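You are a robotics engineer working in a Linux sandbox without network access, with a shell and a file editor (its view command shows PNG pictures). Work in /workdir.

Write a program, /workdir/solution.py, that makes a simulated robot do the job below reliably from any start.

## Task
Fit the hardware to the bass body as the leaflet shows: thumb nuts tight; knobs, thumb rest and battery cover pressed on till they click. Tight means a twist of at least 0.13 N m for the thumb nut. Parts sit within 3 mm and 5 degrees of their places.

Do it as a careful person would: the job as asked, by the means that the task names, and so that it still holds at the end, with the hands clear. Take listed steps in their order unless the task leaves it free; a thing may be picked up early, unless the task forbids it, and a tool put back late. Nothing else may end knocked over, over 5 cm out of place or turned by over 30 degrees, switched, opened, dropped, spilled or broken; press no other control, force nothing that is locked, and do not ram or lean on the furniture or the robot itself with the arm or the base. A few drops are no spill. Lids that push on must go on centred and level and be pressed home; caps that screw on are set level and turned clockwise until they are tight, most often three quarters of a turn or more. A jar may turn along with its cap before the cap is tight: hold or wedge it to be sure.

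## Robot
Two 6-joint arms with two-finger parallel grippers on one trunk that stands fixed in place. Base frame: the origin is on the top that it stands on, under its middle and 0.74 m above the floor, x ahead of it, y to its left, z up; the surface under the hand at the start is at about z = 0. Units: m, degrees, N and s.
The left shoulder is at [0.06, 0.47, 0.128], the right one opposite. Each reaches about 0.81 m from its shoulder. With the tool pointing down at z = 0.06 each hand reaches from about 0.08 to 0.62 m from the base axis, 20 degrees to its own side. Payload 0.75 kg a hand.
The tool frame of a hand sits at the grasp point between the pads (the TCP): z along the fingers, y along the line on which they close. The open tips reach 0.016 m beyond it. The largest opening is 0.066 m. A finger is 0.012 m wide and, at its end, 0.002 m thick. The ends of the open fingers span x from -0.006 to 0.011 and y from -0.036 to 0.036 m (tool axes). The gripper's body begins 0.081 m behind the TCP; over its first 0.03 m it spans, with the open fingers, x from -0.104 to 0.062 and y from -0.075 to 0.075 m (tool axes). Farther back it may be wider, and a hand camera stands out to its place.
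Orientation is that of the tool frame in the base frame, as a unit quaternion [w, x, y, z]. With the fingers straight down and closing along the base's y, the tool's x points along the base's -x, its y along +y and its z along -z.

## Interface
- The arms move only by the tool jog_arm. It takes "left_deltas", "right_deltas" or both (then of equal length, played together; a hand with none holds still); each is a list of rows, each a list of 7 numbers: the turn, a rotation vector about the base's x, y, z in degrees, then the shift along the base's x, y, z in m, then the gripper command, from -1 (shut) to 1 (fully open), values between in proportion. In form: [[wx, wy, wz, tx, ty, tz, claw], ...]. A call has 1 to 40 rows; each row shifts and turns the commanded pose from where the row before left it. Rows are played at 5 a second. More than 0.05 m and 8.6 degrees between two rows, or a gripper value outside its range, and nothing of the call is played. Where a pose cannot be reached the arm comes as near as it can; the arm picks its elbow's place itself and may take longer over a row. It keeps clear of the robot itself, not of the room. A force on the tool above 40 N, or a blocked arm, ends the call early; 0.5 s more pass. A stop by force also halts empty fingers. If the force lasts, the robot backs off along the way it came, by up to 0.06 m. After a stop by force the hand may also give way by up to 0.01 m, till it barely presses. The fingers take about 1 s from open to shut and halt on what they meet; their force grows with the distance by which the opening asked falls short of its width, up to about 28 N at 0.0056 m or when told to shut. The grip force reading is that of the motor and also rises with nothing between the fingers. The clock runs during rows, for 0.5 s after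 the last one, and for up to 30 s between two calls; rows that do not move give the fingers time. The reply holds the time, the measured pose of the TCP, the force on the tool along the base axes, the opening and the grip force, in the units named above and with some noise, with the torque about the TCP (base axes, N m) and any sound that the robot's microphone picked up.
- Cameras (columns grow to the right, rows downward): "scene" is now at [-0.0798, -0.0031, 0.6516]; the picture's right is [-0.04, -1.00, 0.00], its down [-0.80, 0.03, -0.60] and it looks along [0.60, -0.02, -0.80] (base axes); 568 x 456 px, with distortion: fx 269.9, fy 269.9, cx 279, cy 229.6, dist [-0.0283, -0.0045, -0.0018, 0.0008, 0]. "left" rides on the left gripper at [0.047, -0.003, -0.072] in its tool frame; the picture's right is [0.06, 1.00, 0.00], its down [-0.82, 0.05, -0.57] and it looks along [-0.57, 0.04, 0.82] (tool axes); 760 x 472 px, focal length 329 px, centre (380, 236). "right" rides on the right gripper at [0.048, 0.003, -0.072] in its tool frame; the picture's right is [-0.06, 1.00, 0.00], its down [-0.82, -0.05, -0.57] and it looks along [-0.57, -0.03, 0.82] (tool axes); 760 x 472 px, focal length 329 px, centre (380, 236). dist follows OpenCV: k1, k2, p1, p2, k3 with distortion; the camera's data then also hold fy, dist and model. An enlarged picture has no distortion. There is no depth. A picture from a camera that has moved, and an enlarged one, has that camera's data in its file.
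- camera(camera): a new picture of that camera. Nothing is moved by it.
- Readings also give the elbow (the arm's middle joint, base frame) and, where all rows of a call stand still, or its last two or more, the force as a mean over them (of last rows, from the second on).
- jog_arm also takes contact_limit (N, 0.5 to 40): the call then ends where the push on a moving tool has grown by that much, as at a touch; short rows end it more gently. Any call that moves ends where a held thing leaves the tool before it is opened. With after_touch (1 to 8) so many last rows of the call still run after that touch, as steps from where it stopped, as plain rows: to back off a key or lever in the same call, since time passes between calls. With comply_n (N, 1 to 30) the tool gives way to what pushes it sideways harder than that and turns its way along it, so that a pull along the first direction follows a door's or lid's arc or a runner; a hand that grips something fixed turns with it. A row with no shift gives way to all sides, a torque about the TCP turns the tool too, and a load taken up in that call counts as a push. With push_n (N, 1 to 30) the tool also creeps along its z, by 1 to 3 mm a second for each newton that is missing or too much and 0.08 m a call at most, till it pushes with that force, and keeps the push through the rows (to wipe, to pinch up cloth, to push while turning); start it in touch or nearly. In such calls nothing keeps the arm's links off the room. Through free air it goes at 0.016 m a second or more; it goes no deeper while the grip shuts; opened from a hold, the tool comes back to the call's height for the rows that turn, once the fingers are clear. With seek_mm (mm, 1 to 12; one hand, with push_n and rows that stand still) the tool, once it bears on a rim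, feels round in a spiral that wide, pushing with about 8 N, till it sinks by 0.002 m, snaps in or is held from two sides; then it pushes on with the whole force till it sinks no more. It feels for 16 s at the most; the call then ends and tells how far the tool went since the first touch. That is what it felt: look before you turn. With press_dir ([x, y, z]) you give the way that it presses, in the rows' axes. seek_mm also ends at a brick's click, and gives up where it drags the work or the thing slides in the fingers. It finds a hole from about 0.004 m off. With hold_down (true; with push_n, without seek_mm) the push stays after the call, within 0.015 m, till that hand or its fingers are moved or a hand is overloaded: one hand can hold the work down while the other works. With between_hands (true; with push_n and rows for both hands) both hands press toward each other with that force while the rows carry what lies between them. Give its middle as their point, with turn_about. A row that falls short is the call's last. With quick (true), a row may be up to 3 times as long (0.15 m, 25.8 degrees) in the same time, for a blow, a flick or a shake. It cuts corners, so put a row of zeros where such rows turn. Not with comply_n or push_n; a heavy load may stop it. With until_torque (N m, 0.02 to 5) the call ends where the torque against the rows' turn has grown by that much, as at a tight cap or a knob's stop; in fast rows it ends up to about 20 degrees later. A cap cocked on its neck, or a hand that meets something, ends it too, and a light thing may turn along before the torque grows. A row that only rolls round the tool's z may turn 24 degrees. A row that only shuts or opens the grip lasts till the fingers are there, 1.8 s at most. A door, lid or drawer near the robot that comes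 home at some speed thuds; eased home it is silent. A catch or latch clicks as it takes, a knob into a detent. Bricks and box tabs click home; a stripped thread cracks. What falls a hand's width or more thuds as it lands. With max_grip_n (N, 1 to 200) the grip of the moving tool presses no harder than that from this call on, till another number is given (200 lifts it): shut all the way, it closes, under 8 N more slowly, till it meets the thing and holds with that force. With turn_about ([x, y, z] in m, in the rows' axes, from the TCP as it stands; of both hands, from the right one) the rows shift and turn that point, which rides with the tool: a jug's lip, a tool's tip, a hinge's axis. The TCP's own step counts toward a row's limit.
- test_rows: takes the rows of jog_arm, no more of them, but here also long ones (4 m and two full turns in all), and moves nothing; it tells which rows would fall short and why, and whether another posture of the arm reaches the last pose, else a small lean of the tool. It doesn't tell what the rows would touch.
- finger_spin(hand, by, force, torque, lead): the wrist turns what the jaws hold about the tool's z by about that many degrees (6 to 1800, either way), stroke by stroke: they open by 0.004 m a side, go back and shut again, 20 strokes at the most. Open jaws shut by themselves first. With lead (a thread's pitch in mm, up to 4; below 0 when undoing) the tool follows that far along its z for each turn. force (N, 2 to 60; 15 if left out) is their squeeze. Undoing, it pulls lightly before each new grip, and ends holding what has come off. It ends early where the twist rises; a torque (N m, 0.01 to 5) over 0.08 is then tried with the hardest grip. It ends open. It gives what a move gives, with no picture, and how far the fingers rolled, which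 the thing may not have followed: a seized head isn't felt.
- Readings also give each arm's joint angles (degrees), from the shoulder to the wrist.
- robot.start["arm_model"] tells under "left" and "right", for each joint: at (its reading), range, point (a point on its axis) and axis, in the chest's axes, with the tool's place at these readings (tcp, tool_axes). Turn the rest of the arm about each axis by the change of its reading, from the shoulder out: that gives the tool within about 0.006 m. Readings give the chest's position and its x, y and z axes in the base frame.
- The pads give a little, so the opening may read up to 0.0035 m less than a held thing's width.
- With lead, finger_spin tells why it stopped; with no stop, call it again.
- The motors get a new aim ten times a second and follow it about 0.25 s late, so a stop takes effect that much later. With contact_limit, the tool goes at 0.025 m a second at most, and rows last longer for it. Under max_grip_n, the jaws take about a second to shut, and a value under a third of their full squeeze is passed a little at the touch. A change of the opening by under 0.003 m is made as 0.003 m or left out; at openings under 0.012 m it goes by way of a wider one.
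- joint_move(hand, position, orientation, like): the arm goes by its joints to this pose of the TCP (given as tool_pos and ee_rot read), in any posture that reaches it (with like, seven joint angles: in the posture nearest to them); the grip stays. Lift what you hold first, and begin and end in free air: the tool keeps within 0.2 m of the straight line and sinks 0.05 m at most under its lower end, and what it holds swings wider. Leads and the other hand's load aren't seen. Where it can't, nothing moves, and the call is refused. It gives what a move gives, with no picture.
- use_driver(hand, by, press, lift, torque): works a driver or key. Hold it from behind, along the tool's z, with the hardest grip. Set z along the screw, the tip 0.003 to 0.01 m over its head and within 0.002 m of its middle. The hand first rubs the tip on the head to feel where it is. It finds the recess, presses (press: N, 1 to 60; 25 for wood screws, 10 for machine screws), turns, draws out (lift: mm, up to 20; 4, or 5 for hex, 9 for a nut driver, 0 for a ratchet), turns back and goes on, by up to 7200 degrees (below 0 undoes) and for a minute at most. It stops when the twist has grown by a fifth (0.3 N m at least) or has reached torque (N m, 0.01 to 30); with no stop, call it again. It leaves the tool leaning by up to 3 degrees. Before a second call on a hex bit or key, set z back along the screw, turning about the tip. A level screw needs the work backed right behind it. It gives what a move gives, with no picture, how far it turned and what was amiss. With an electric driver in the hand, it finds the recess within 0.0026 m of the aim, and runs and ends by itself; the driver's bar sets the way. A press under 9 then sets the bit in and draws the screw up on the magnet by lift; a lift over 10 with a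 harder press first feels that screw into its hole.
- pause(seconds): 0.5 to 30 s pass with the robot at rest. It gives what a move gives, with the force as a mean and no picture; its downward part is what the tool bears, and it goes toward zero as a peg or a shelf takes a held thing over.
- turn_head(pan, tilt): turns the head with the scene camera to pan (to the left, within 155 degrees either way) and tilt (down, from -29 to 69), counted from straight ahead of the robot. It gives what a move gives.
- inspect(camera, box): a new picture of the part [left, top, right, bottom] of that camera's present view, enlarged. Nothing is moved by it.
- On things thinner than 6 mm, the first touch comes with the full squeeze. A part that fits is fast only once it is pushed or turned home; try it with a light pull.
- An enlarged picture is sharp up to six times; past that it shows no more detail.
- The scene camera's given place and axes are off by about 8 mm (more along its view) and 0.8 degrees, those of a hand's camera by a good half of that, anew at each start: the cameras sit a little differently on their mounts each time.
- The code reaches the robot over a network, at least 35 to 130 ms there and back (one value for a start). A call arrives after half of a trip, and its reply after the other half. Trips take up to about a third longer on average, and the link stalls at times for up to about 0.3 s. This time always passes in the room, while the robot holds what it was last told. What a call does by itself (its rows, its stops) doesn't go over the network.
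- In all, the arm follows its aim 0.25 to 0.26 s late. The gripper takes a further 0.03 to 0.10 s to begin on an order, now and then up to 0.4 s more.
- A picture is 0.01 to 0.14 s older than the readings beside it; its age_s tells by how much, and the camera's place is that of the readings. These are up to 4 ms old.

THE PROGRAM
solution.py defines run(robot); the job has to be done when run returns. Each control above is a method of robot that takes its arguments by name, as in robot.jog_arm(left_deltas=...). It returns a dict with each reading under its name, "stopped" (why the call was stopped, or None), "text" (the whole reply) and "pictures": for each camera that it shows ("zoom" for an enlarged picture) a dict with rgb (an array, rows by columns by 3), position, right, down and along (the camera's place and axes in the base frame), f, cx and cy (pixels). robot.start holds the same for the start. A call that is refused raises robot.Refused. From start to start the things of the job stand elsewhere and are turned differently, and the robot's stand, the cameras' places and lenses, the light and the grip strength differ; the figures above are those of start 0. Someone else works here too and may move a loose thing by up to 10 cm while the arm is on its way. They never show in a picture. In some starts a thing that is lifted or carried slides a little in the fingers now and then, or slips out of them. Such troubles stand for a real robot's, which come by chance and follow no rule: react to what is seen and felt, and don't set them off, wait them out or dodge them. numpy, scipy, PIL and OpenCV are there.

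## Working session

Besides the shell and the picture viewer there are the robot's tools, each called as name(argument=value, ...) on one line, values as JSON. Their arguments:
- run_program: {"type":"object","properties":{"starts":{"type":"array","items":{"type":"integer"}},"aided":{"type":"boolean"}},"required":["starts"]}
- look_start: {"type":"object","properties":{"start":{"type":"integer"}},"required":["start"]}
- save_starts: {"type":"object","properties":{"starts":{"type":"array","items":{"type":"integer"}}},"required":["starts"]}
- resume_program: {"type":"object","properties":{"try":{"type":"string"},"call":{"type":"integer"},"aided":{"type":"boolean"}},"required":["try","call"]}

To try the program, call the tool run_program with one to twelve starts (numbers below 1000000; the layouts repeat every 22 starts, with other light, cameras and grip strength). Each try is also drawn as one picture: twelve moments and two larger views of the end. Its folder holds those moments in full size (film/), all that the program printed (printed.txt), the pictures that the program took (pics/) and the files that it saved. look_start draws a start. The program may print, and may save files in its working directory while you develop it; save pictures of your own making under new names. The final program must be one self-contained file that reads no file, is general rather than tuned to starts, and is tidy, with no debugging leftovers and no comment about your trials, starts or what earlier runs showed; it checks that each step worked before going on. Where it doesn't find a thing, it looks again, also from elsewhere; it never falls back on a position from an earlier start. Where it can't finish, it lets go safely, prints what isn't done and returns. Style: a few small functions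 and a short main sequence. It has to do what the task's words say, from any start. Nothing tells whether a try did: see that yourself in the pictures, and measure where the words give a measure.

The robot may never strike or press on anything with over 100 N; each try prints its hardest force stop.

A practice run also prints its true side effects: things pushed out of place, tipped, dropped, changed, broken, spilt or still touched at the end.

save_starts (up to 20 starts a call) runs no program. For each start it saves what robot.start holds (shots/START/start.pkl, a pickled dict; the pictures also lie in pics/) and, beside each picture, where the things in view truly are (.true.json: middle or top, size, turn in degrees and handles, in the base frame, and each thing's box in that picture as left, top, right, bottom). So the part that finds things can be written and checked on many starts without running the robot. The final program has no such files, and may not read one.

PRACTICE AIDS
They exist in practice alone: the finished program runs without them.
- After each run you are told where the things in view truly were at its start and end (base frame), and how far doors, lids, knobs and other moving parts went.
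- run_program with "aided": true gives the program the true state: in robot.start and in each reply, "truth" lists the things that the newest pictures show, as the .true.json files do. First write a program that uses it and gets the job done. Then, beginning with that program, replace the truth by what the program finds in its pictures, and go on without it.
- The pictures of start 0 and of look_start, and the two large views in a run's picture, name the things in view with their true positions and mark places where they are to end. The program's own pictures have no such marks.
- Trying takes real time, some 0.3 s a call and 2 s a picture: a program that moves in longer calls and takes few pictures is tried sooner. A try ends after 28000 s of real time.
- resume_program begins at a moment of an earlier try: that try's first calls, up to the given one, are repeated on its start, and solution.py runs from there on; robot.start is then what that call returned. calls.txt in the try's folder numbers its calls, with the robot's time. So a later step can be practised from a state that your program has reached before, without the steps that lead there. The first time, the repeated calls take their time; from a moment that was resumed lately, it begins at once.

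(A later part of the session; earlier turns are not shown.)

```bash
cd /workdir && cat src/e_body.py src/f_parts.py src/g_arm.py
```

```text
# ---------------------------------------------------------------- finding the body

def join_tiles(tiles, pose):
    """One view made of overlapping enlarged pictures from one camera, their exposures matched."""
    f = max(tile["f"] for tile in tiles)
    boxes = [np.r_[-tile["cx"], -tile["cy"], tile["rgb"].shape[1] - tile["cx"], tile["rgb"].shape[0] - tile["cy"]]
             * f / tile["f"] for tile in tiles]
    low, high = np.min(boxes, 0)[:2], np.max(boxes, 0)[2:]
    size = tuple((high - low).astype(int))
    total, weight = np.zeros(size[::-1] + (3,), np.float32), np.full(size[::-1] + (1,), 1e-6, np.float32)
    for tile, box in zip(tiles, boxes):
        warp = np.c_[np.eye(2) * f / tile["f"], box[:2] - low]
        rgb = cv2.warpAffine(tile["rgb"].astype(np.float32), warp, size, flags=cv2.INTER_CUBIC)
        inner = np.pad(np.ones(np.subtract(tile["rgb"].shape[:2], 6), np.uint8), 3)
        share = cv2.warpAffine(cv2.distanceTransform(inner, cv2.DIST_L1, 3), warp, size)[..., None]
        both = ((share > 1) & (weight > 1))[..., 0]
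        if both.any():
            rgb *= (total[both] / weight[both]).mean(0) / rgb[both].mean(0)
        total += rgb * share
        weight += share
    view = View({"rgb": np.clip(total / weight, 0, 255).astype(np.uint8), "f": f, "cx": -low[0], "cy": -low[1]}, pose)
    view.hidden[weight[..., 0] < 1] = 1
    return view


def flatten(view, image, frame, corner, size, cell):
    """The image resampled on the plane z = 0 of a frame; columns go along its x and rows along its y."""
    lens = np.array([[view.f, 0, view.centre[0]], [0, view.f, view.centre[1]], [0, 0, 1]])
    cells = np.array([[cell, 0, corner[0]], [0, cell, corner[1]], [0, 0, 0], [0, 0, 1]])
    warp = lens @ (inverse(view.pose) @ frame)[:3] @ cells
    flat = cv2.warpPerspective(image, warp, size, flags=cv2.INTER_LINEAR | cv2.WARP_INVERSE_MAP)
    shown = cv2.warpPerspective(1 - view.hidden, warp, size, flags=cv2.INTER_NEAREST | cv2.WARP_INVERSE_MAP)
    ahead = warp[2, 0] * np.arange(size[0]) + warp[2, 1] * np.arange(size[1])[:, None] + warp[2, 2] > 10
    return flat, (shown > 0) & ahead


def paint(image, points, corner, cell, value):
    cv2.fillPoly(image, [np.rint((points[:, :2] - corner) / cell * 8).astype(np.int32)], value, shift=3)


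def find_body(view):
    """The body's level pose, from its amber colour, its outline and its pockets."""
    corner, cell = np.array([0, -450]), 4
    flat, _ = flatten(view, view.smooth, upright(z=BODY_TOP), corner, (175, 225), cell)
    amber = np.log((flat[..., 0] + 10) / (flat[..., 2] + 10))
    amber = np.clip(amber - np.median(amber), 0, 0.4)
    rim = np.c_[BODY_RIM, np.zeros(len(BODY_RIM))]
    guesses = []
    for yaw in np.arange(0, 360, 3) * DEG:
        stamp = np.zeros((141, 141), np.float32)
        paint(stamp, carry(upright(yaw=yaw), rim), -70 * cell, cell, 1)
        stamp -= 0.7 * cv2.dilate(stamp, np.ones((13, 13)))
        _, score, _, place = cv2.minMaxLoc(cv2.filter2D(amber, -1, stamp, borderType=cv2.BORDER_CONSTANT))
        guesses.append((score, *(corner + cell * np.array(place)), BODY_TOP, yaw))
    guess = upright(*max(guesses)[1:])
    poses = [guess @ upright(z=z, yaw=yaw * DEG) for yaw in np.arange(-4, 4.1) for z in (-15, 0, 15)]
    fits = [refine(view, BODY, pose, spread(1, 10), 3) for pose in search(view, BODY, poses, 20, 2, 4)]
    return max(fits, key=lambda fit: fit.support)


def levelled(camera, body):
    """The camera's and the body's poses, moved together so that the body lies level on the table."""
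    level = upright(*body[:2, 3], BODY_TOP, yaw_of(body))
    return level @ inverse(body) @ camera, level


class Grain:
    """The wood grain of the body's top, by which any camera that sees it can be placed."""
    CORNER, SPAN = np.array([-190.0, -180.0]), np.array([470, 350])
    COARSE, FINE = 1.2, 0.4

    def __init__(self, view, body):
        self.maps = {}
        for cell in (self.COARSE, self.FINE):
            top = np.zeros((self.SPAN / cell).astype(int)[::-1], np.uint8)
            paint(top, BODY_RIM, self.CORNER, cell, 1)
            for patch in BODY_SLOPES:
                paint(top, patch, self.CORNER, cell, 0)
            top = cv2.distanceTransform(top, cv2.DIST_L2, 3) * cell > 8
            view.hide(STUDS + [rim for rim, _ in POCKETS], body, 2)
            self.maps[cell] = self.figure(view, body, cell, top)

    def figure(self, view, body, cell, top=True):
        """The fine detail of the top as the view shows it, and where it is valid."""
        image = cv2.GaussianBlur(view.rgb[..., :2].mean(2, np.float32), (0, 0),
                                 np.clip(0.4 * cell * view.f / norm(view.pose[2, 3] - BODY_TOP), 0.3, 3))
        grey, valid = flatten(view, np.log(image + 10), body, self.CORNER, tuple((self.SPAN / cell).astype(int)), cell)
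        valid = (valid & top).astype(np.float32)
        near, wide = (cv2.GaussianBlur(grey * valid, (0, 0), width / cell)
                      / (cv2.GaussianBlur(valid, (0, 0), width / cell) + 1e-6) for width in (0.4, 3))
        return (near - wide) * valid, valid

    def match(self, view, body, cell, half, reach):
        """Points of the top and the pixels at which the view shows them."""
        known, known_valid = self.maps[cell]
        seen, seen_valid = self.figure(view, body, cell)
        whole = cv2.blur(known_valid * seen_valid, (2 * half + 1,) * 2) > (0.97 if reach < 10 else 0.75)
        edge, pairs = half + reach, []
        places = np.argwhere(whole[edge:-edge:half, edge:-edge:half]) * half + edge
        for y, x in places[::len(places) // 500 + 1]:
            scores = cv2.matchTemplate(seen[y - edge:y + edge + 1, x - edge:x + edge + 1],
                                       known[y - half:y + half + 1, x - half:x + half + 1], cv2.TM_CCOEFF_NORMED)
            _, best, _, (i, j) = cv2.minMaxLoc(scores)
            if best > 0.55 and 0 < i < 2 * reach and 0 < j < 2 * reach:
                pairs.append((x, y, *(np.array([x + i, y + j]) - reach + summit(scores[j - 1:j + 2, i - 1:i + 2]))))
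        pairs = np.array(pairs, float).reshape(-1, 2, 2)
        if len(pairs) >= 8:
            _, agree = cv2.findHomography(pairs[:, 0], pairs[:, 1], cv2.RANSAC, 2.0 if cell > 1 else 1.0)
            pairs = pairs[agree.ravel() > 0]
        points = np.insert(pairs * cell + self.CORNER, 2, 0, axis=2)
        return points[:, 0], view.project(carry(body, points[:, 1]))

    def place_camera(self, view, body, doubt, rough=False):
        """Corrects the view's pose against the body; returns how many patches of grain agree."""
        stages = [(self.COARSE, 12, 30), (self.COARSE, 10, 6)] * rough + [(self.FINE, 14, 9), (self.FINE, 14, 4)]
        given = view.pose
        for stage in stages:
            points, pixels = self.match(view, body, *stage)
            if len(points) < 8:
                view.pose = given
                return 0
            points = carry(body, points)
            noise = 0.2 * stage[0] / self.FINE * view.scale(points.mean(0)) * max(1, np.sqrt(len(points) / 30))

            def misses(step):
                view.pose = moved(given, step * doubt)
                return np.r_[(view.project(points) - pixels).ravel() / noise, step]

            misses(optimize.least_squares(misses, gap(view.pose, given) / doubt, loss="soft_l1").x)
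        return len(points)


def summit(values):
    """Where the paraboloid through 3 x 3 values peaks, from their middle."""
    slope = np.array([values[1, 2] - values[1, 0], values[2, 1] - values[0, 1]]) / 2
    skew = (values[2, 2] + values[0, 0] - values[0, 2] - values[2, 0]) / 4
    bend = np.array([[values[1, ::2].sum(), skew], [skew, values[::2, 1].sum()]]) - np.eye(2) * 2.00001 * values[1, 1]
    return np.clip(-np.linalg.solve(bend, slope), -1, 1)


# ---------------------------------------------------------------- finding the room and the loose parts

def find_leaflet(view):
    shape = Shape([LEAFLET])
    poses = search(view, shape, [upright(550, 0, 0, yaw * DEG) for yaw in np.arange(-15, 15.1, 1.5)], 220, 5, 4)
    fits = [refine(view, shape, pose, spread((0.1, 0.1, 3), (20, 20, 0.5)), 8) for pose in poses]
    return max(fits, key=lambda fit: fit.support)


def find_table(view):
    """The y of the table's right and left edges and the x of its far one, each seen as a dark crease."""
    def crease(corner, size, axis):
        grey, shown = flatten(view, np.log(view.smooth.mean(2) + 10), np.eye(4), corner, size, 2)
        dip = ndimage.gaussian_filter1d(grey, 2.5, axis=1 - axis, order=2)
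        dip *= ndimage.minimum_filter(shown, 15)
        return corner[axis] + 2 * np.argmax(np.clip(dip, -0.01, 0.01).mean(axis))

    return crease((250, -760), (200, 110), 1), crease((250, 480), (200, 110), 1), crease((660, -560), (90, 550), 0)


def colour_maps(view):
    """For each colour of the kit, how well each pixel has it, judged against the table around it."""
    small = cv2.resize(view.rgb, None, fx=0.25, fy=0.25, interpolation=cv2.INTER_AREA)
    covered = cv2.resize(view.hidden, small.shape[1::-1], interpolation=cv2.INTER_NEAREST)
    small = small[tuple(ndimage.distance_transform_edt(covered, return_distances=False, return_indices=True))]
    table = cv2.resize(cv2.medianBlur(small, 2 * int(view.f / 45) + 1), view.rgb.shape[1::-1])
    r, g, b = np.moveaxis(np.log((view.smooth + 10) / (table + np.float32(10))), 2, 0)
    light, cool, green = (r + g + b) / 3, b - r, g - (r + b) / 2

    def above(value, low, high):
        return np.clip((value - low) / (high - low), 0, 1) * (view.hidden == 0)

    maps = {"black": above(-light, 0.5, 0.9) * above(cool, -0.5, -0.3) * above(-cool, -0.9, -0.6),
            "blue": above(cool, 0.6, 0.9),
            "brass": above(-cool, 0.15, 0.45) * above(green, -0.05, 0.05),
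            "pale": above(cool, 0.06, 0.14) * above(light, -1.1, -0.8) * above(-cool, -0.9, -0.6),
            "red": above(-green, 0.25, 0.45) * above(-cool, 0.2, 0.5)}
    return maps


def silhouette(view, points, margin=0):
    mask = np.zeros_like(view.hidden)
    hull = cv2.convexHull(np.rint(view.project(points)).astype(np.int32))
    cv2.fillConvexPoly(mask, hull, 1)
    if margin:
        cv2.polylines(mask, [hull], True, 1, int(2 * margin * view.scale(points.mean(0))) + 1)
    return (mask > 0) & (view.hidden == 0)


def colour_match(view, kind, pose, maps):
    """Near 1 where the part's colour fills its outline and ends there."""
    colour = np.maximum(maps["red"], maps["pale"]) if kind.colour == "red" else maps[kind.colour]
    points = carry(pose, np.vstack(kind.shape.solids[:2]))
    inside = silhouette(view, points)
    around = silhouette(view, points, 5) & ~silhouette(view, points, 1.5)
    if not inside.any() or not around.any():
        return 0.0
    return min(1.0, 0.25 + colour[inside].mean()) * (1 - colour[around].mean()) ** 2


def seeds(view, kind, maps, count):
    """The pixels around which the part's colour is thickest."""
    width = 8 if kind.colour == "red" else np.sqrt(kind.size[0] * kind.size[1]) / 3
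    blur = width * view.f / 800
    density = cv2.GaussianBlur(maps[kind.colour], (0, 0), blur)
    peaks = np.argwhere((density == cv2.dilate(density, np.ones((int(2 * blur),) * 2))) & (density > 0.1))
    return peaks[np.argsort(-density[tuple(peaks.T)])[:count], ::-1]


def turns_of(kind, step_mm):
    """Yaws that tell the kind's poses apart, spaced so that its ends move by about the step."""
    if not kind.ways:
        return [0.0]
    count = int(np.pi * kind.size[:2].max() / step_mm / kind.ways)
    return np.arange(count) * 2 * np.pi / kind.ways / count


def find_kind(view, kind, count, maps):
    """Up to count poses of parts of one kind that stand on the table, with their scores."""
    found = []
    mark = upright(-16) if kind.colour == "red" else np.eye(4)
    for pixel in seeds(view, kind, maps, count + 6):
        x, y, _ = view.cast(pixel, 0.7 * kind.height)
        poses = [upright(x, y, 0, yaw) @ mark for yaw in turns_of(kind, 2.5)]
        poses = search(view, kind.shape, poses, 6 + kind.size[:2].max() / 4, 1.5)
        fits = [refine(view, kind.shape, pose, spread((0.1, 0.1, 4), (5, 5, 1)), 2) for pose in poses]
        found += [(fit.support * colour_match(view, kind, fit.pose, maps) * fit.seen ** 0.5, fit.pose) for fit in fits]
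    best = []
    for score, pose in sorted(found, key=lambda entry: -entry[0]):
        if score > 0.25 and all(norm(pose[:2, 3] - other[:2, 3]) > 0.9 * kind.size[:2].min() for _, other in best):
            best.append((score, pose))
    return best[:count]


# ---------------------------------------------------------------- the arms

UPPER_ARM, FOREARM, WRIST_TO_TCP, SHOULDER_HEIGHT = np.array([59.55, 0.0, 300.0]), 300.0, 200.0, 128.0
JOINT_LOW = np.array([-170, -100, 19, -120, 15, -170]) * DEG
JOINT_HIGH = np.array([170, 68.5, 170, 120, 122, 170]) * DEG
FULL_OPENING = 66.0
TIPS = np.array([3.2, 0.0, 15.5])
FINGERS_DOWN = np.diag([-1.0, 1.0, -1.0, 1.0])


def about(axis, angles):
    """Rotation matrices about the y axis (1) or the z axis (2), for any number of angles."""
    i, j = (2, 0) if axis == 1 else (0, 1)
    matrices = np.zeros(np.shape(angles) + (3, 3))
    matrices[..., axis, axis] = 1
    matrices[..., i, i] = matrices[..., j, j] = np.cos(angles)
    matrices[..., j, i], matrices[..., i, j] = np.sin(angles), -np.sin(angles)
    return matrices


def forward(shoulder, joints):
    """The tool's pose, and the places of the upper arm's bend, the elbow and the wrist."""
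    q = np.moveaxis(joints, -1, 0)
    upper = about(2, q[0]) @ about(1, q[1])
    fore = upper @ about(1, q[2])
    hand = fore @ about(2, q[3]) @ about(1, q[4]) @ about(2, q[5])
    elbow = shoulder + upper @ UPPER_ARM
    wrist = elbow + FOREARM * fore[..., 2]
    pose = np.zeros(hand.shape[:-2] + (4, 4))
    pose[..., :3, :3], pose[..., :3, 3], pose[..., 3, 3] = hand, wrist + WRIST_TO_TCP * hand[..., 2], 1
    return pose, (shoulder + UPPER_ARM[2] * upper[..., 2], elbow, wrist)


def solve_joints(shoulder, poses):
    """Elbow-up joint angles for tool poses; a pose that is too far gets a straight arm."""
    x, y, z = np.moveaxis(poses[..., :3, 3] - WRIST_TO_TCP * poses[..., :3, 2] - shoulder, -1, 0)
    upper, bend = norm(UPPER_ARM), np.arctan2(UPPER_ARM[0], UPPER_ARM[2])
    fold = np.arccos(np.clip((x * x + y * y + z * z - upper ** 2 - FOREARM ** 2) / (2 * upper * FOREARM), -1, 1))
    waist = np.arctan2(y, x)
    lift = np.arctan2(np.hypot(x, y), z) - np.arctan2(FOREARM * np.sin(fold), upper + FOREARM * np.cos(fold)) - bend
    hand = np.swapaxes(about(2, waist) @ about(1, lift + fold + bend), -1, -2) @ poses[..., :3, :3]
    return np.stack([waist, lift, fold + bend, np.arctan2(hand[..., 1, 2], hand[..., 0, 2]),
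                     np.arccos(np.clip(hand[..., 2, 2], -1, 1)), np.arctan2(hand[..., 2, 1], -hand[..., 2, 0])], -1)


def picture_pose(picture):
    axes = Rotation.from_matrix(np.array([picture["right"], picture["down"], picture["along"]]).T)
    return pose_of(axes.as_matrix(), 1000 * np.array(picture["position"]))


class Arm:
    """One arm. Its joints are soft, so it knows how they are read, how they sag and how they stick."""
    SAG = np.array([0, 0, 1.15, 0, -0.55, 0]) * DEG
    STICK = np.array([0.14, 0.72, 0.25, 0.15, 0.05, 0.13]) * DEG
    RUN_UP = np.array([1, 1.5, 3.5, -2.5, -3, 2]) * DEG

    def __init__(self, robot, hand):
        self.robot, self.hand = robot, hand
        self.signs = np.array([1, 1, 1, 1, 1, 1] if hand == "right" else [-1, 1, 1, -1, 1, -1])
        self.nominal_shoulder = np.r_[SHOULDERS[hand], SHOULDER_HEIGHT]
        self.shoulder, self.offsets = self.nominal_shoulder, np.zeros(6)
        self.take_reading(robot.start)
        self.mount = inverse(forward(self.shoulder, self.read)[0]) @ picture_pose(robot.start["pictures"][hand])
        self.eye = self.mount
        self.slack, self.claw = np.zeros(6), FULL_OPENING
        self.held, self.grip = None, None

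    def take_reading(self, reply):
        self.reply, self.opening = reply, 1000 * reply[self.hand + "_grip_width"]
        self.read = np.delete(reply[self.hand + "_joint angles"], 2) * DEG * self.signs
        rotation = Rotation.from_quat(np.roll(reply[self.hand + "_ee_rot"], -1)).as_matrix()
        self.sharpen(pose_of(rotation, 1000 * np.array(reply[self.hand + "_tool_pos"])), 0.07, 0.04)

    def sharpen(self, pose, turn_deg, joint_deg):
        """Improves the rounded joint angles with a reading of the tool's pose."""
        poses = forward(self.nominal_shoulder, self.read + np.vstack([np.zeros(6), 1e-4 * np.eye(6)]))[0]
        rates = np.array([gap(other, poses[0]) / 1e-4 / spread(turn_deg, 0.1) for other in poses[1:]])
        self.read = self.read + np.linalg.solve(rates @ rates.T + np.eye(6) / (joint_deg * DEG) ** 2,
                                                rates @ (gap(pose, poses[0]) / spread(turn_deg, 0.1)))

    @property
    def joints(self):
        return self.read + self.offsets

    @property
    def tool(self):
        return forward(self.shoulder, self.joints)[0]

    def solve(self, poses):
        return solve_joints(self.shoulder, poses)

    def room_to_move(self, joints):
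        """The least angle that is left to a joint's limit, as commanded or in truth."""
        both = np.stack([joints, joints - self.offsets - self.SAG])
        return np.minimum(both - JOINT_LOW, JOINT_HIGH - both).min((0, -1))

    def call(self, control, **arguments):
        try:
            self.take_reading(getattr(self.robot, control)(**arguments))
        except self.robot.Refused as refusal:
            raise Trouble(f"{control} was refused: {refusal}") from refusal
        return self.reply

    def play(self, steps, **options):
        """Plays steps of the commanded pose and returns why they were stopped, if they were."""
        claw = float(np.clip(2 * self.claw / FULL_OPENING - 1, -1, 1))
        rows = [[*(step[:3] / DEG).tolist(), *(step[3:] / 1000).tolist(), claw] for step in steps]
        for first in range(0, len(rows), 40):
            reply = self.call("jog_arm", **{self.hand + "_deltas": rows[first:first + 40]}, **options)
            if reply["stopped"]:
                return reply["stopped"]
        return None

    def follow(self, path, **options):
        """Moves through joint angles, one per row, allowing for the play in each joint."""
        aims, slack, last = [self.joints + self.slack * self.STICK], self.slack, self.joints
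        for joints in path:
            slack = np.clip(slack + (joints - last) / self.STICK * 4, -1, 1)
            aims.append(joints + slack * self.STICK)
            last = joints
        poses = forward(self.nominal_shoulder, np.array(aims) - self.offsets - self.SAG)[0]
        self.slack, steps = slack, []
        for before, after in zip(poses, poses[1:]):
            step = gap(after, before)
            count = int(max(norm(step[:3]) / (8.4 * DEG), norm(step[3:]) / 48)) + 1
            steps += [step / count] * count
        return self.play(steps + [np.zeros(6)], **options)

    def glide(self, goal, pace=8, **options):
        """Moves the tool along a straight line by about pace mm a row, easing in at the end."""
        start = self.tool
        step = gap(goal, start)
        shares = eased(max(norm(step[3:]) / pace, norm(step[:3]) / (4 * DEG)))
        return self.follow(self.solve(np.array([moved(start, share * step) for share in shares])), **options)

    def settle(self, goal, within, tries=5):
        """Runs up to the goal from one side again and again till the tool stands over it within so many mm."""
        joints = self.solve(goal)
        run_up = self.RUN_UP * [1, 1, np.clip((joints[2] - JOINT_LOW[2]) / self.RUN_UP[2], 0.3, 1), 1, 1, 1]
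        for _ in range(tries):
            away = [self.joints + share * (joints - run_up - self.joints) for share in (0.5, 1, 1)]
            stopped = self.follow(away + [joints - (1 - share) * run_up for share in eased(3)])
            miss = gap(goal, self.tool)
            if stopped or (norm(miss[3:5]) < within and abs(miss[5]) < 2.5 and norm(miss[:3]) < within * DEG):
                break
        return miss

    def set_opening(self, opening, **options):
        self.claw = min(opening, FULL_OPENING)
        self.play(np.zeros((1, 6)), **options)

    def look(self, around=None, zoom=1.0):
        """A view from the hand's camera with the fingers marked as hidden; enlarged around a point if asked."""
        if zoom == 1:
            picture = self.robot.camera(camera=self.hand)["pictures"][self.hand]
        else:
            plain = View(self.robot.start["pictures"][self.hand], self.tool @ self.eye)
            picture = enlarge(self.robot, self.hand, plain.project(around), plain.rgb.shape, zoom)
        self.sharpen(picture_pose(picture) @ inverse(self.mount), 0.01, 0.3)
        return self.view(picture)

    def view(self, picture):
        view = View(picture, self.tool @ self.eye)
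        view.hide(fingers(self.opening) + knuckles(self.opening), self.tool, 0.4)
        return view


def eased(rows):
    """Shares of a way, one per row, that start gently and end slowly."""
    time = np.linspace(0, 1, int(1.5 * rows) + 3)[1:]
    return 1 - (1 - time) ** 2 * (1 + 2 * time)


def enlarge(robot, camera, pixel, shape, zoom):
    size = np.array(shape[1::-1])
    half = size / zoom / 2
    middle = np.clip(pixel, half, size - half)
    box = [int(edge) for edge in np.r_[middle - half, middle + half]]
    return robot.inspect(camera=camera, box=box)["pictures"]["zoom"]
```

```bash
cd /workdir && cat src/h_plan.py src/i_bench.py
```

```text
# ---------------------------------------------------------------- planning

def lattice(*ranges, pitch):
    """Points that fill a box, its faces included."""
    return np.array(list(product(*[np.linspace(low, high, int(np.ceil((high - low) / pitch)) + 1)
                                   for low, high in ranges])))


HAND_POINTS = np.vstack([lattice((-30, 30), (-76, 76), (-125, -80), pitch=30),
                         lattice((-104, -45), (-23, 23), (-150, -80), pitch=30),
                         lattice((38, 62), (-12, 12), (-90, -60), pitch=30),
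                         lattice((-30, 30), (-30, 30), (-230, -150), pitch=60)])
LINK_POINTS = np.array([(35, 0, 0), (-35, 0, 0), (0, 35, 0), (0, -35, 0), (0, 0, -35)])


def finger_points(opening):
    return np.vstack([wedge[:4] + share * (wedge[[6, 4, 7, 5]] - wedge[:4])
                      for wedge in fingers(opening) for share in (0, 0.1, 0.2, 0.35, 0.6)] + knuckles(opening))


def foot_points(kind, margin=0.0):
    """Points that fill the part's plan at the height of its foot."""
    low, high = kind.points.min(0) - margin, kind.points.max(0) + margin
    return lattice((low[0], high[0]), (low[1], high[1]), (0, 0), pitch=5)


class Relief:
    """The height of all that the arms must keep clear of, seen from above."""
    CORNER, CELL, SHAPE = np.array([-400.0, -900.0]), 1.5, (1200, 900)

    def __init__(self, table, leaflet, body, parts):
        self.height = np.full(self.SHAPE, 1000, np.float32)
        right, left, far = table
        self.lay(loop(far + 385, 885 - right, 0, 0, (far - 415) / 2, (915 + right) / 2), 0)
        self.lay(loop(2000, 400, 0, 0, 0, left + 195), 2)
        self.lay(carry(body, np.c_[BODY_RIM, np.zeros(len(BODY_RIM))]), BODY_TOP)
        for patch in BODY_SLOPES:
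            self.lay(carry(body, patch), BODY_TOP - 1, lower=True)
        for rim, depth in POCKETS:
            self.lay(carry(body, rim), BODY_TOP - depth, lower=True)
        for stud in STUDS:
            self.add(carry(body, stud), 1)
        for solid in ROBOT_FEET + [block(150, 80, 20, 0, 900, x=-35)]:
            self.add(solid, 5)
        for x in range(0, 200, 8):
            self.add(carry(leaflet, block(8, 424, 0, 0, min((x + 8) * 262 / 151, 262), x=x + 4)), 8)
        for part in parts:
            for solid in part.kind.shape.solids:
                self.add(carry(part.pose, solid), 3 if part.place is None else 0.3)

    def lay(self, points, height, lower=False):
        mask = np.zeros(self.SHAPE, np.uint8)
        paint(mask, points, self.CORNER, self.CELL, 1)
        self.height[(mask > 0) & ((self.height > height) | (not lower))] = height

    def add(self, solid, margin):
        plan = solid[:, None, :2] + margin * circle(2, 0)[:, :2]
        hull = cv2.convexHull(plan.reshape(-1, 2).astype(np.float32))[:, 0]
        low = np.clip(np.floor((hull.min(0) - self.CORNER) / self.CELL).astype(int), 0, None)
        high = np.ceil((hull.max(0) - self.CORNER) / self.CELL).astype(int) + 1
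        window = self.height[low[1]:high[1], low[0]:high[0]]
        mask = np.zeros(window.shape, np.uint8)
        if mask.size:
            paint(mask, hull, self.CORNER + low * self.CELL, self.CELL, 1)
            np.maximum(window, mask * np.float32(solid[:, 2].max()), out=window)

    def under(self, points):
        cells = np.rint((points[..., :2] - self.CORNER) / self.CELL).astype(int)
        return self.height[np.clip(cells[..., 1], 0, self.SHAPE[0] - 1), np.clip(cells[..., 0], 0, self.SHAPE[1] - 1)]

    def above(self, poses, points):
        """For each pose, the least height of its points over the relief."""
        points = points @ np.swapaxes(poses[..., :3, :3], -1, -2) + poses[..., None, :3, 3]
        return (points[..., 2] - self.under(points)).min(-1)

    def clearance(self, arm, joints, load):
        """The least height over the relief of the arm's links, its hand, and the points of a load."""
        tool, (bend, elbow, wrist) = forward(arm.shoulder, joints)
        links = np.stack([bend, elbow, wrist, (2 * elbow + wrist) / 3, (elbow + 2 * wrist) / 3], -2)
        links = links[..., None, :] + LINK_POINTS
        return np.minimum.reduce([(links[..., 2] - self.under(links)).min((-1, -2)), self.above(tool, HAND_POINTS) - 6,
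                                  self.above(tool, load)])


@dataclass
class Grasp:
    tool: np.ndarray  # in the part's frame
    width: float
    lean: float

    @property
    def approach_opening(self):
        return min(self.width + 16, FULL_OPENING)


def tool_at(tips, yaw, lean, centre=TIPS):
    """The pose of a tool that points down, leans about its closing axis and has its tips at a point."""
    return upright(*tips, yaw) @ twist(np.r_[0, lean, 0, 0, 0, 0]) @ FINGERS_DOWN @ pose_of(None, -centre)


def grasps_of(kind):
    centre = TIPS * [kind.fixing != "screw", 1, 1]
    middle = (kind.points.max(0) + kind.points.min(0)) / 2
    sides = [(0, kind.size[1])] if not kind.ways else [(0, kind.size[1]), (np.pi / 2, kind.size[0])]
    return [Grasp(tool_at((*middle[:2], kind.tips), yaw + flip, lean, centre), width, abs(lean))
            for yaw, width in sides if width < 60 for flip in ((0, np.pi) if kind.ways == 1 else (0,))
            for lean in np.array([0, 4, -4, 8, -8, 16, -16, 24, -24, 32, -32, 40, -40]) * DEG]


def backed_off(tool, distance):
    return tool @ upright(z=-distance)


def strain(arm, tools, rise):
    """How awkward it is to work at these tool poses and so many mm above them; infinite if out of reach."""
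    joints = arm.solve(np.stack([tools, upright(z=rise) @ tools]))
    cost = np.maximum(42 - joints[1, ..., 2] / DEG, 0) / 15 + np.maximum(np.abs(joints[0, ..., 5]) / DEG - 90, 0) / 150
    return np.where(arm.room_to_move(joints).min(0) > 0, cost, np.inf), joints[0]


def rate_grasps(relief, arm, kind, poses, grasps, fitting=False):
    """The cost of each grasp on a part that stands at each pose, and the symmetric pose that gives it."""
    poses = np.array(poses)[:, None] @ kind.turns
    tools = poses[:, None] @ np.array([grasp.tool for grasp in grasps])[:, None]
    costs, joints = strain(arm, tools, kind.travel + 5 if fitting else 12)
    for index, grasp in enumerate(grasps):
        possible = np.isfinite(costs[:, index])
        opening = grasp.width + 5 if fitting else grasp.approach_opening
        needed = 0.7 - kind.sink if fitting else 0.7
        load = np.vstack([finger_points(opening), finger_points(grasp.width + 2)])
        clear = relief.clearance(arm, joints[:, index][possible], load) > needed
        lean_cost = grasp.lean / DEG / (25 if not fitting else 2 if kind.fixing == "screw" else 7)
        costs[:, index][possible] += np.where(clear, lean_cost + max(grasp.width - 42, 0) / 25, np.inf)
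    best = costs.argmin(2)
    return costs.min(2), poses[np.arange(len(poses))[:, None], best]


def relay_spots(relief, kind, centre, radius):
    """Poses around a point at which the part can stand free on the table or on the body."""
    spots = lattice((centre[0] - radius, centre[0] + radius), (centre[1] - radius, centre[1] + radius), pitch=14)
    yaws = np.arange(0, 2 / kind.ways, 1 / 12) * np.pi + centre[2] if kind.ways else [0.0]
    poses = np.array([upright(x, y, 0, yaw) for yaw in yaws for x, y in spots])
    level = relief.under(poses[:, :3, 3])
    poses[:, 2, 3] = level
    poses = poses[(level == 0) | (level == BODY_TOP)]
    poses = poses[relief.above(poses, foot_points(kind, 7)) >= 0]
    feet = foot_points(kind, 4 if kind.size.max() < 60 else 0) @ np.swapaxes(poses[:, :3, :3], 1, 2)
    borne = (relief.under(feet + poses[:, None, :3, 3]) == poses[:, 2, 3, None]).mean(1)
    return poses[borne >= (1 if kind.size.max() < 60 else 0.8)]


@dataclass
class Leg:
    """One carrying of a part by one arm, either to its place or to a spot from which it is taken again."""
    cost: float
    arm: Arm
    grasp: Grasp
    start: np.ndarray
    goal: np.ndarray
    final: bool
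    tag: tuple  # the hand and the grasp's number


def plan_leg(relief, arms, part, goal, spots, shunned):
    """The first leg of the easiest way to bring the part to its goal, or None."""
    kind, grasps = part.kind, grasps_of(part.kind)
    taking = {arm: rate_grasps(relief, arm, kind, [part.pose], grasps) for arm in arms}
    fitting = {arm: rate_grasps(relief, arm, kind, [goal], grasps, True) for arm in arms}
    for arm in arms:
        taking[arm][0][0] += [2.0 * shunned.count((arm.hand, index)) for index in range(len(grasps))]
    legs = [Leg(taking[arm][0][0, i] + fitting[arm][0][0, i], arm, grasp, taking[arm][1][0, i], fitting[arm][1][0, i], True,
                (arm.hand, i))
            for arm in arms for i, grasp in enumerate(grasps)]
    best = min(legs, key=lambda leg: leg.cost)
    if best.cost > RELAY_COST + min(t[0].min() for t in taking.values()) + min(f[0].min() for f in fitting.values()):
        spots = spots()
        for giver, taker in product(arms, arms) if len(spots) else ():
            first = [i for i in np.argsort(taking[giver][0][0])[:5] if np.isfinite(taking[giver][0][0, i])]
            second = [i for i in np.argsort(fitting[taker][0][0])[:5] if np.isfinite(fitting[taker][0][0, i])]
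            if not first or not second:
                continue
            lay, laid = rate_grasps(relief, giver, kind, spots, [grasps[i] for i in first])
            lay += taking[giver][0][0, first]
            again = rate_grasps(relief, taker, kind, spots, [grasps[i] for i in second])[0] + fitting[taker][0][0, second]
            total = RELAY_COST + lay.min(1) + again.min(1) + np.linalg.norm(spots[:, :2, 3] - goal[:2, 3], axis=1) / 2000
            spot = total.argmin()
            i = lay[spot].argmin()
            if total[spot] < best.cost:
                best = Leg(total[spot], giver, grasps[first[i]], taking[giver][1][0, first[i]], laid[spot, i], False,
                           (giver.hand, first[i]))
    return best if np.isfinite(best.cost) else None


RELAY_COST = 1.5


def overhead(arm, tool, rise, pull):
    """Joint angles for a pose above the given one, drawn toward the shoulder by pull mm or as far as needed."""
    inward = np.r_[arm.shoulder[:2] - tool[:2, 3], 0]
    pulls = np.arange(min(pull, max(norm(inward) - 300, 0)), 300, 10)
    joints = arm.solve(np.array([moved(tool, np.r_[0, 0, 0, rise * UP + way * inward / norm(inward)]) for way in pulls]))
    return joints[np.argmax(joints[:, 2] > 28 * DEG)]


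def joint_path(arm, stations):
    """Joint angles, one per row, that lead through the stations."""
    path = []
    for before, after in zip(stations, stations[1:]):
        way = norm(gap(forward(arm.shoulder, after)[0], forward(arm.shoulder, before)[0])[3:])
        rows = int(max(way / 28, np.abs(after - before).max() / (7 * DEG))) + 1
        path += [before + share * (after - before) for share in np.linspace(0, 1, rows + 1)[1:]]


def plan_route(relief, arm, goal, load):
    """The lowest path to a tool pose on which arm and load keep well clear of everything."""
    ends = [arm.tool, goal]
    first, last = arm.joints, arm.solve(goal)
    lowest = [carry(end, load)[:, 2].min() for end in ends]
    routes = [[first, last]] + [
        [first] + [overhead(arm, end, max(height - low, 0), pull) for end, low in zip(ends, lowest)] + [last]
        for height, pull in ((45, 0), (62, 0), (88, 0), (110, 50), (150, 120), (200, 200))]
    rated = []
    for route in routes:
        path = joint_path(arm, route)
        knots = np.vstack([first, path])
        dense = np.vstack([knots[:-1] + share * np.diff(knots, axis=0) for share in (0.25, 0.5, 0.75, 1)])
        tools = forward(arm.shoulder, dense)[0]
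        from_ends = np.min([np.linalg.norm(tools[:, :3, 3] - end[:3, 3], axis=1) for end in ends], 0)
        spare = (relief.clearance(arm, dense, load) - np.minimum(0.5 * from_ends - 3, 16)).min()
        rated.append((min(spare, 0), path))
    spare, path = max(rated, key=lambda entry: entry[0])
    if spare < -12:
        raise Trouble("no clear way for the arm")
    return path


# ---------------------------------------------------------------- the bench

HEAD_TILT = 58
SEARCH_ORDER = ["pickup", "control plate", "bridge plate", "preamp", "battery", "battery cover", "thumb rest", "knob",
                "thumb nut", "saddle"]


def note(*words):
    pass


def snap(*words, **more):
    pass


def checkpoint(*words):
    pass


class Bench:
    """What is known of the table: the room, the body and every part."""

    def __init__(self, robot):
        self.robot = robot
        self.arms = [Arm(robot, hand) for hand in SHOULDERS]
        self.parts, self.working = [], None
        self.table = self.leaflet = self.body = self.grain = self.scene_pose = None

    def relief(self, without=None):
        return Relief(self.table, self.leaflet, self.body, [part for part in self.parts if part is not without])

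    def travel(self, arm, goal):
        """Moves a hand and its load through free air; the other hand gets out of the way first."""
        if self.working not in (None, arm):
            self.park()
        self.working = arm
        load = finger_points(arm.claw if arm.held is None else arm.opening)
        if arm.held is not None:
            load = np.vstack([load, carry(arm.grip, foot_points(arm.held.kind, 1))])
        stopped = arm.follow(plan_route(self.relief(arm.held), arm, goal, load))
        if stopped:
            raise Trouble(f"the arm was stopped on its way: {stopped}")

    def park(self):
        if self.working is not None:
            self.travel(self.working, parking_pose(self.working))
        self.working = None

    def scene(self, box, zoom):
        """The scene camera's view of a box of its picture, joined from enlarged tiles."""
        shape = self.robot.start["pictures"]["scene"]["rgb"].shape
        size = np.array(shape[1::-1]) / zoom
        counts = np.maximum(np.ceil((np.subtract(box[2:], box[:2]) - 0.1 * size) / (0.9 * size)), 1).astype(int)
        middles = [(box[i] + box[i + 2]) / 2 + (np.arange(counts[i]) - (counts[i] - 1) / 2) * 0.9 * size[i]
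                   for i in (0, 1)]
        tiles = [enlarge(self.robot, "scene", (x, y), shape, zoom) for y in middles[1] for x in middles[0]]
        return join_tiles(tiles, picture_pose(tiles[0]) if self.scene_pose is None else self.scene_pose)

    def scene_of(self, points, zoom):
        plain = View(self.robot.start["pictures"]["scene"], self.scene_pose)
        pixels = plain.project(points)
        return self.scene(np.r_[pixels.min(0), pixels.max(0)], zoom)

    def hide_fixtures(self, view):
        """Leaves only the bare table unhidden."""
        right, left, far = self.table
        view.hidden |= ~silhouette(view, loop(far + 20, left - right - 16, 0, 0, far / 2 - 18, (left + right) / 2))
        view.hide([LEAFLET], self.leaflet, 3)
        view.hide(ROBOT_FEET, np.eye(4), 5)
        walls = [np.array([(*corner, z) for corner in side for z in (0, -BODY_TOP)])
                 for side in zip(BODY_RIM, np.roll(BODY_RIM, 1, 0))]
        view.hide(walls, self.body, 3)
        top = view.project(carry(self.body, np.insert(BODY_RIM, 2, 0, axis=1)))
        cv2.fillPoly(view.hidden, [top.astype(np.int32)], 1)

    def sight_body(self, arm, view=None):
        """The body's pose as this arm has it just here, or None if too little of its grain is in view."""
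        view = view or arm.look()
        for part in self.parts:
            view.hide(part.kind.shape.solids, arm.tool @ arm.grip if part is arm.held else part.pose, 3)
        view.hide(STUDS, self.body, 2)
        assumed = view.pose
        for rough in (False, True):
            if self.grain.place_camera(view, self.body, spread(0.2, 3) * (1 + 3 * rough), rough) >= 15:
                seen, view.pose = assumed @ inverse(view.pose) @ self.body, assumed
                return seen
            view.pose = assumed
        return None


def parking_pose(arm):
    return upright(300, arm.shoulder[1], 280) @ FINGERS_DOWN


def survey(bench):
    """Finds the body, the leaflet and the table's edges; returns the view of the whole table."""
    for arm in bench.arms:
        goal = parking_pose(arm)
        arm.call("joint_move", hand=arm.hand, position=(goal[:3, 3] / 1000).tolist(), orientation=[0, 0, 1, 0])
    bench.robot.turn_head(pan=0, tilt=HEAD_TILT)
    view = bench.scene((20, 80, 548, 355), 3)
    body = find_body(view)
    bench.scene_pose, bench.body = levelled(view.pose, body.pose)
    close = bench.scene_of(carry(bench.body, np.insert(BODY_RIM * 0.9, 2, 0, axis=1)), 5)
    body = refine(close, BODY, bench.body, spread(1, 10), 1.5)
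    if body.support < 0.6:
        raise Trouble("the body was not found")
    bench.grain = Grain(close, body.pose)
    bench.scene_pose, bench.body = levelled(close.pose, body.pose)
    view.pose = bench.scene_pose
    bench.leaflet = find_leaflet(view).pose
    view.hide([LEAFLET], bench.leaflet, 3)
    bench.table = find_table(view)
    return view


def list_parts(bench, view):
    """Adds the parts that the view shows on the table and that are still missing from the bench's list."""
    bench.hide_fixtures(view)
    for part in bench.parts:
        view.hide(part.kind.shape.solids, part.pose, 3)
    maps = colour_maps(view)
    for kind in sorted(KINDS, key=lambda kind: SEARCH_ORDER.index(kind.name)):
        missing = len(kind.places) - sum(part.kind is kind for part in bench.parts)
        for score, pose in find_kind(view, kind, missing, maps) if missing else ():
            bench.parts.append(Part(kind, upright(*pose[:2, 3], 0, yaw_of(pose))))
            taken = silhouette(view, carry(pose, kind.points), 2)
            view.hidden[taken] = 1
            for colour in maps.values():
                colour[taken] = 0
            note("found", kind.name, score, pose[:2, 3])


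# ---------------------------------------------------------------- calibration

def fit_fingers(arm, view):
    """Where the finger wedges are seen, in the tool frame that the camera's given place implies."""
    view.pose, shape = arm.mount, Shape(fingers(arm.opening))
    view.hidden[:] = 1
    view.hidden[:400, 120:-120] = 0
    starts = [pose for z in range(-15, 16, 3) for pose in search(view, shape, [upright(z=z)], 13, 1, 2)]
    return max((refine(view, shape, np.eye(4), spread(0.45, 5), 1.5, start=pose) for pose in starts),
               key=lambda fit: fit.strength)


def viewpoints(bench, arm, count):
    """Tool poses in varied postures from which the hand's camera looks at the body from well above it."""
    bearing = np.arctan2(*(bench.body[:2, 3] - arm.shoulder[:2])[::-1])
    tools = []
    for x, y, roll, out, side, distance in product((-20, 50, 120), (-50, 0, 50), (-75, -35, 0, 35, 75), (-12, 0, 22),
                                                   (-18, 0, 18), (200, 250)):
        tool = (upright(yaw=bearing) @ twist(np.r_[side * DEG, -out * DEG, 0, 0, 0, 0]) @ upright(yaw=roll * DEG)
                @ FINGERS_DOWN)
        tool[:3, 3] = carry(bench.body, (x, y, 0)) - carry(tool @ arm.eye, (0, -0.2 * distance, distance))
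        tools.append(tool)
    tools = np.array(tools)
    joints = arm.solve(tools)
    usable = ((arm.room_to_move(joints) > 6 * DEG) & ((tools @ arm.eye)[:, 2, 2] < -0.62) & (tools[:, 2, 3] > 125)
              & (bench.relief().clearance(arm, joints, finger_points(FULL_OPENING)) > 50))
    tools, joints = tools[usable], joints[usable] * [2, 1.5, 1.5, 1, 1, 0.7]
    chosen = [np.linalg.norm(joints - joints.mean(0), axis=1).argmin()]
    while len(chosen) < count:
        chosen.append(np.linalg.norm(joints[:, None] - joints[chosen], axis=2).min(1).argmax())
    return tools[chosen[:1] + sorted(chosen[1:], key=lambda index: joints[index, 5])]


def adjust(bench, sightings, body, eyes):
    """Fits each arm's joint offsets, shoulder and camera, and the body's place, to the sightings of the body."""
    doubts = np.r_[np.full(6, 2.5 * DEG), 0.7, 0.7, 2, spread(0.4, (0.4, 0.4, 0.8))]

    def misses(values):
        bench.body = moved(body, np.r_[0, 0, values[:3] * [1 * DEG, 12, 12], 0])
        for arm, own in zip(bench.arms, values[3:].reshape(2, -1) * doubts):
            arm.offsets, arm.shoulder = own[:6], arm.nominal_shoulder + own[6:9]
            arm.eye = twist(own[9:]) @ eyes.get(arm, arm.mount)
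        return np.concatenate([values] + [
            gap(bench.body @ camera, forward(arm.shoulder, read + arm.offsets)[0] @ arm.eye) / spread(0.12, 0.6)
            for arm, read, camera in sightings])

    return misses(optimize.least_squares(misses, np.zeros(3 + 2 * len(doubts)), loss="soft_l1", f_scale=2).x)


def calibrate(bench):
    """Learns where each hand and its camera truly are for given readings."""
    body, sightings, eyes = bench.body, [], {}
    for arm in bench.arms:
        best = Fit(np.eye(4))
        for tool in viewpoints(bench, arm, 8):
            bench.travel(arm, tool)
            view = arm.look()
            if best.support < 0.85:
                seen = fit_fingers(arm, View(view.picture, arm.mount))
                best = max(best, seen, key=lambda fit: fit.strength)
                eyes[arm] = arm.eye = inverse(best.pose) @ arm.mount
                view = arm.view(view.picture)
            view.hide(STUDS, bench.body, 5)
            patches = bench.grain.place_camera(view, bench.body, spread(5, 25), True)
            if patches >= 30:
                sightings.append((arm, arm.read, inverse(bench.body) @ view.pose))
                residual = adjust(bench, sightings, body, eyes)
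            note("cal", arm.hand, patches, best.support, np.std(residual[33:]))
        if sum(sighting[0] is arm for sighting in sightings) < 4:
            raise Trouble(f"the {arm.hand} hand's camera did not see the body")
    bench.park()
    shift = bench.body @ inverse(body)
    bench.scene_pose, bench.leaflet = shift @ bench.scene_pose, shift @ bench.leaflet
```

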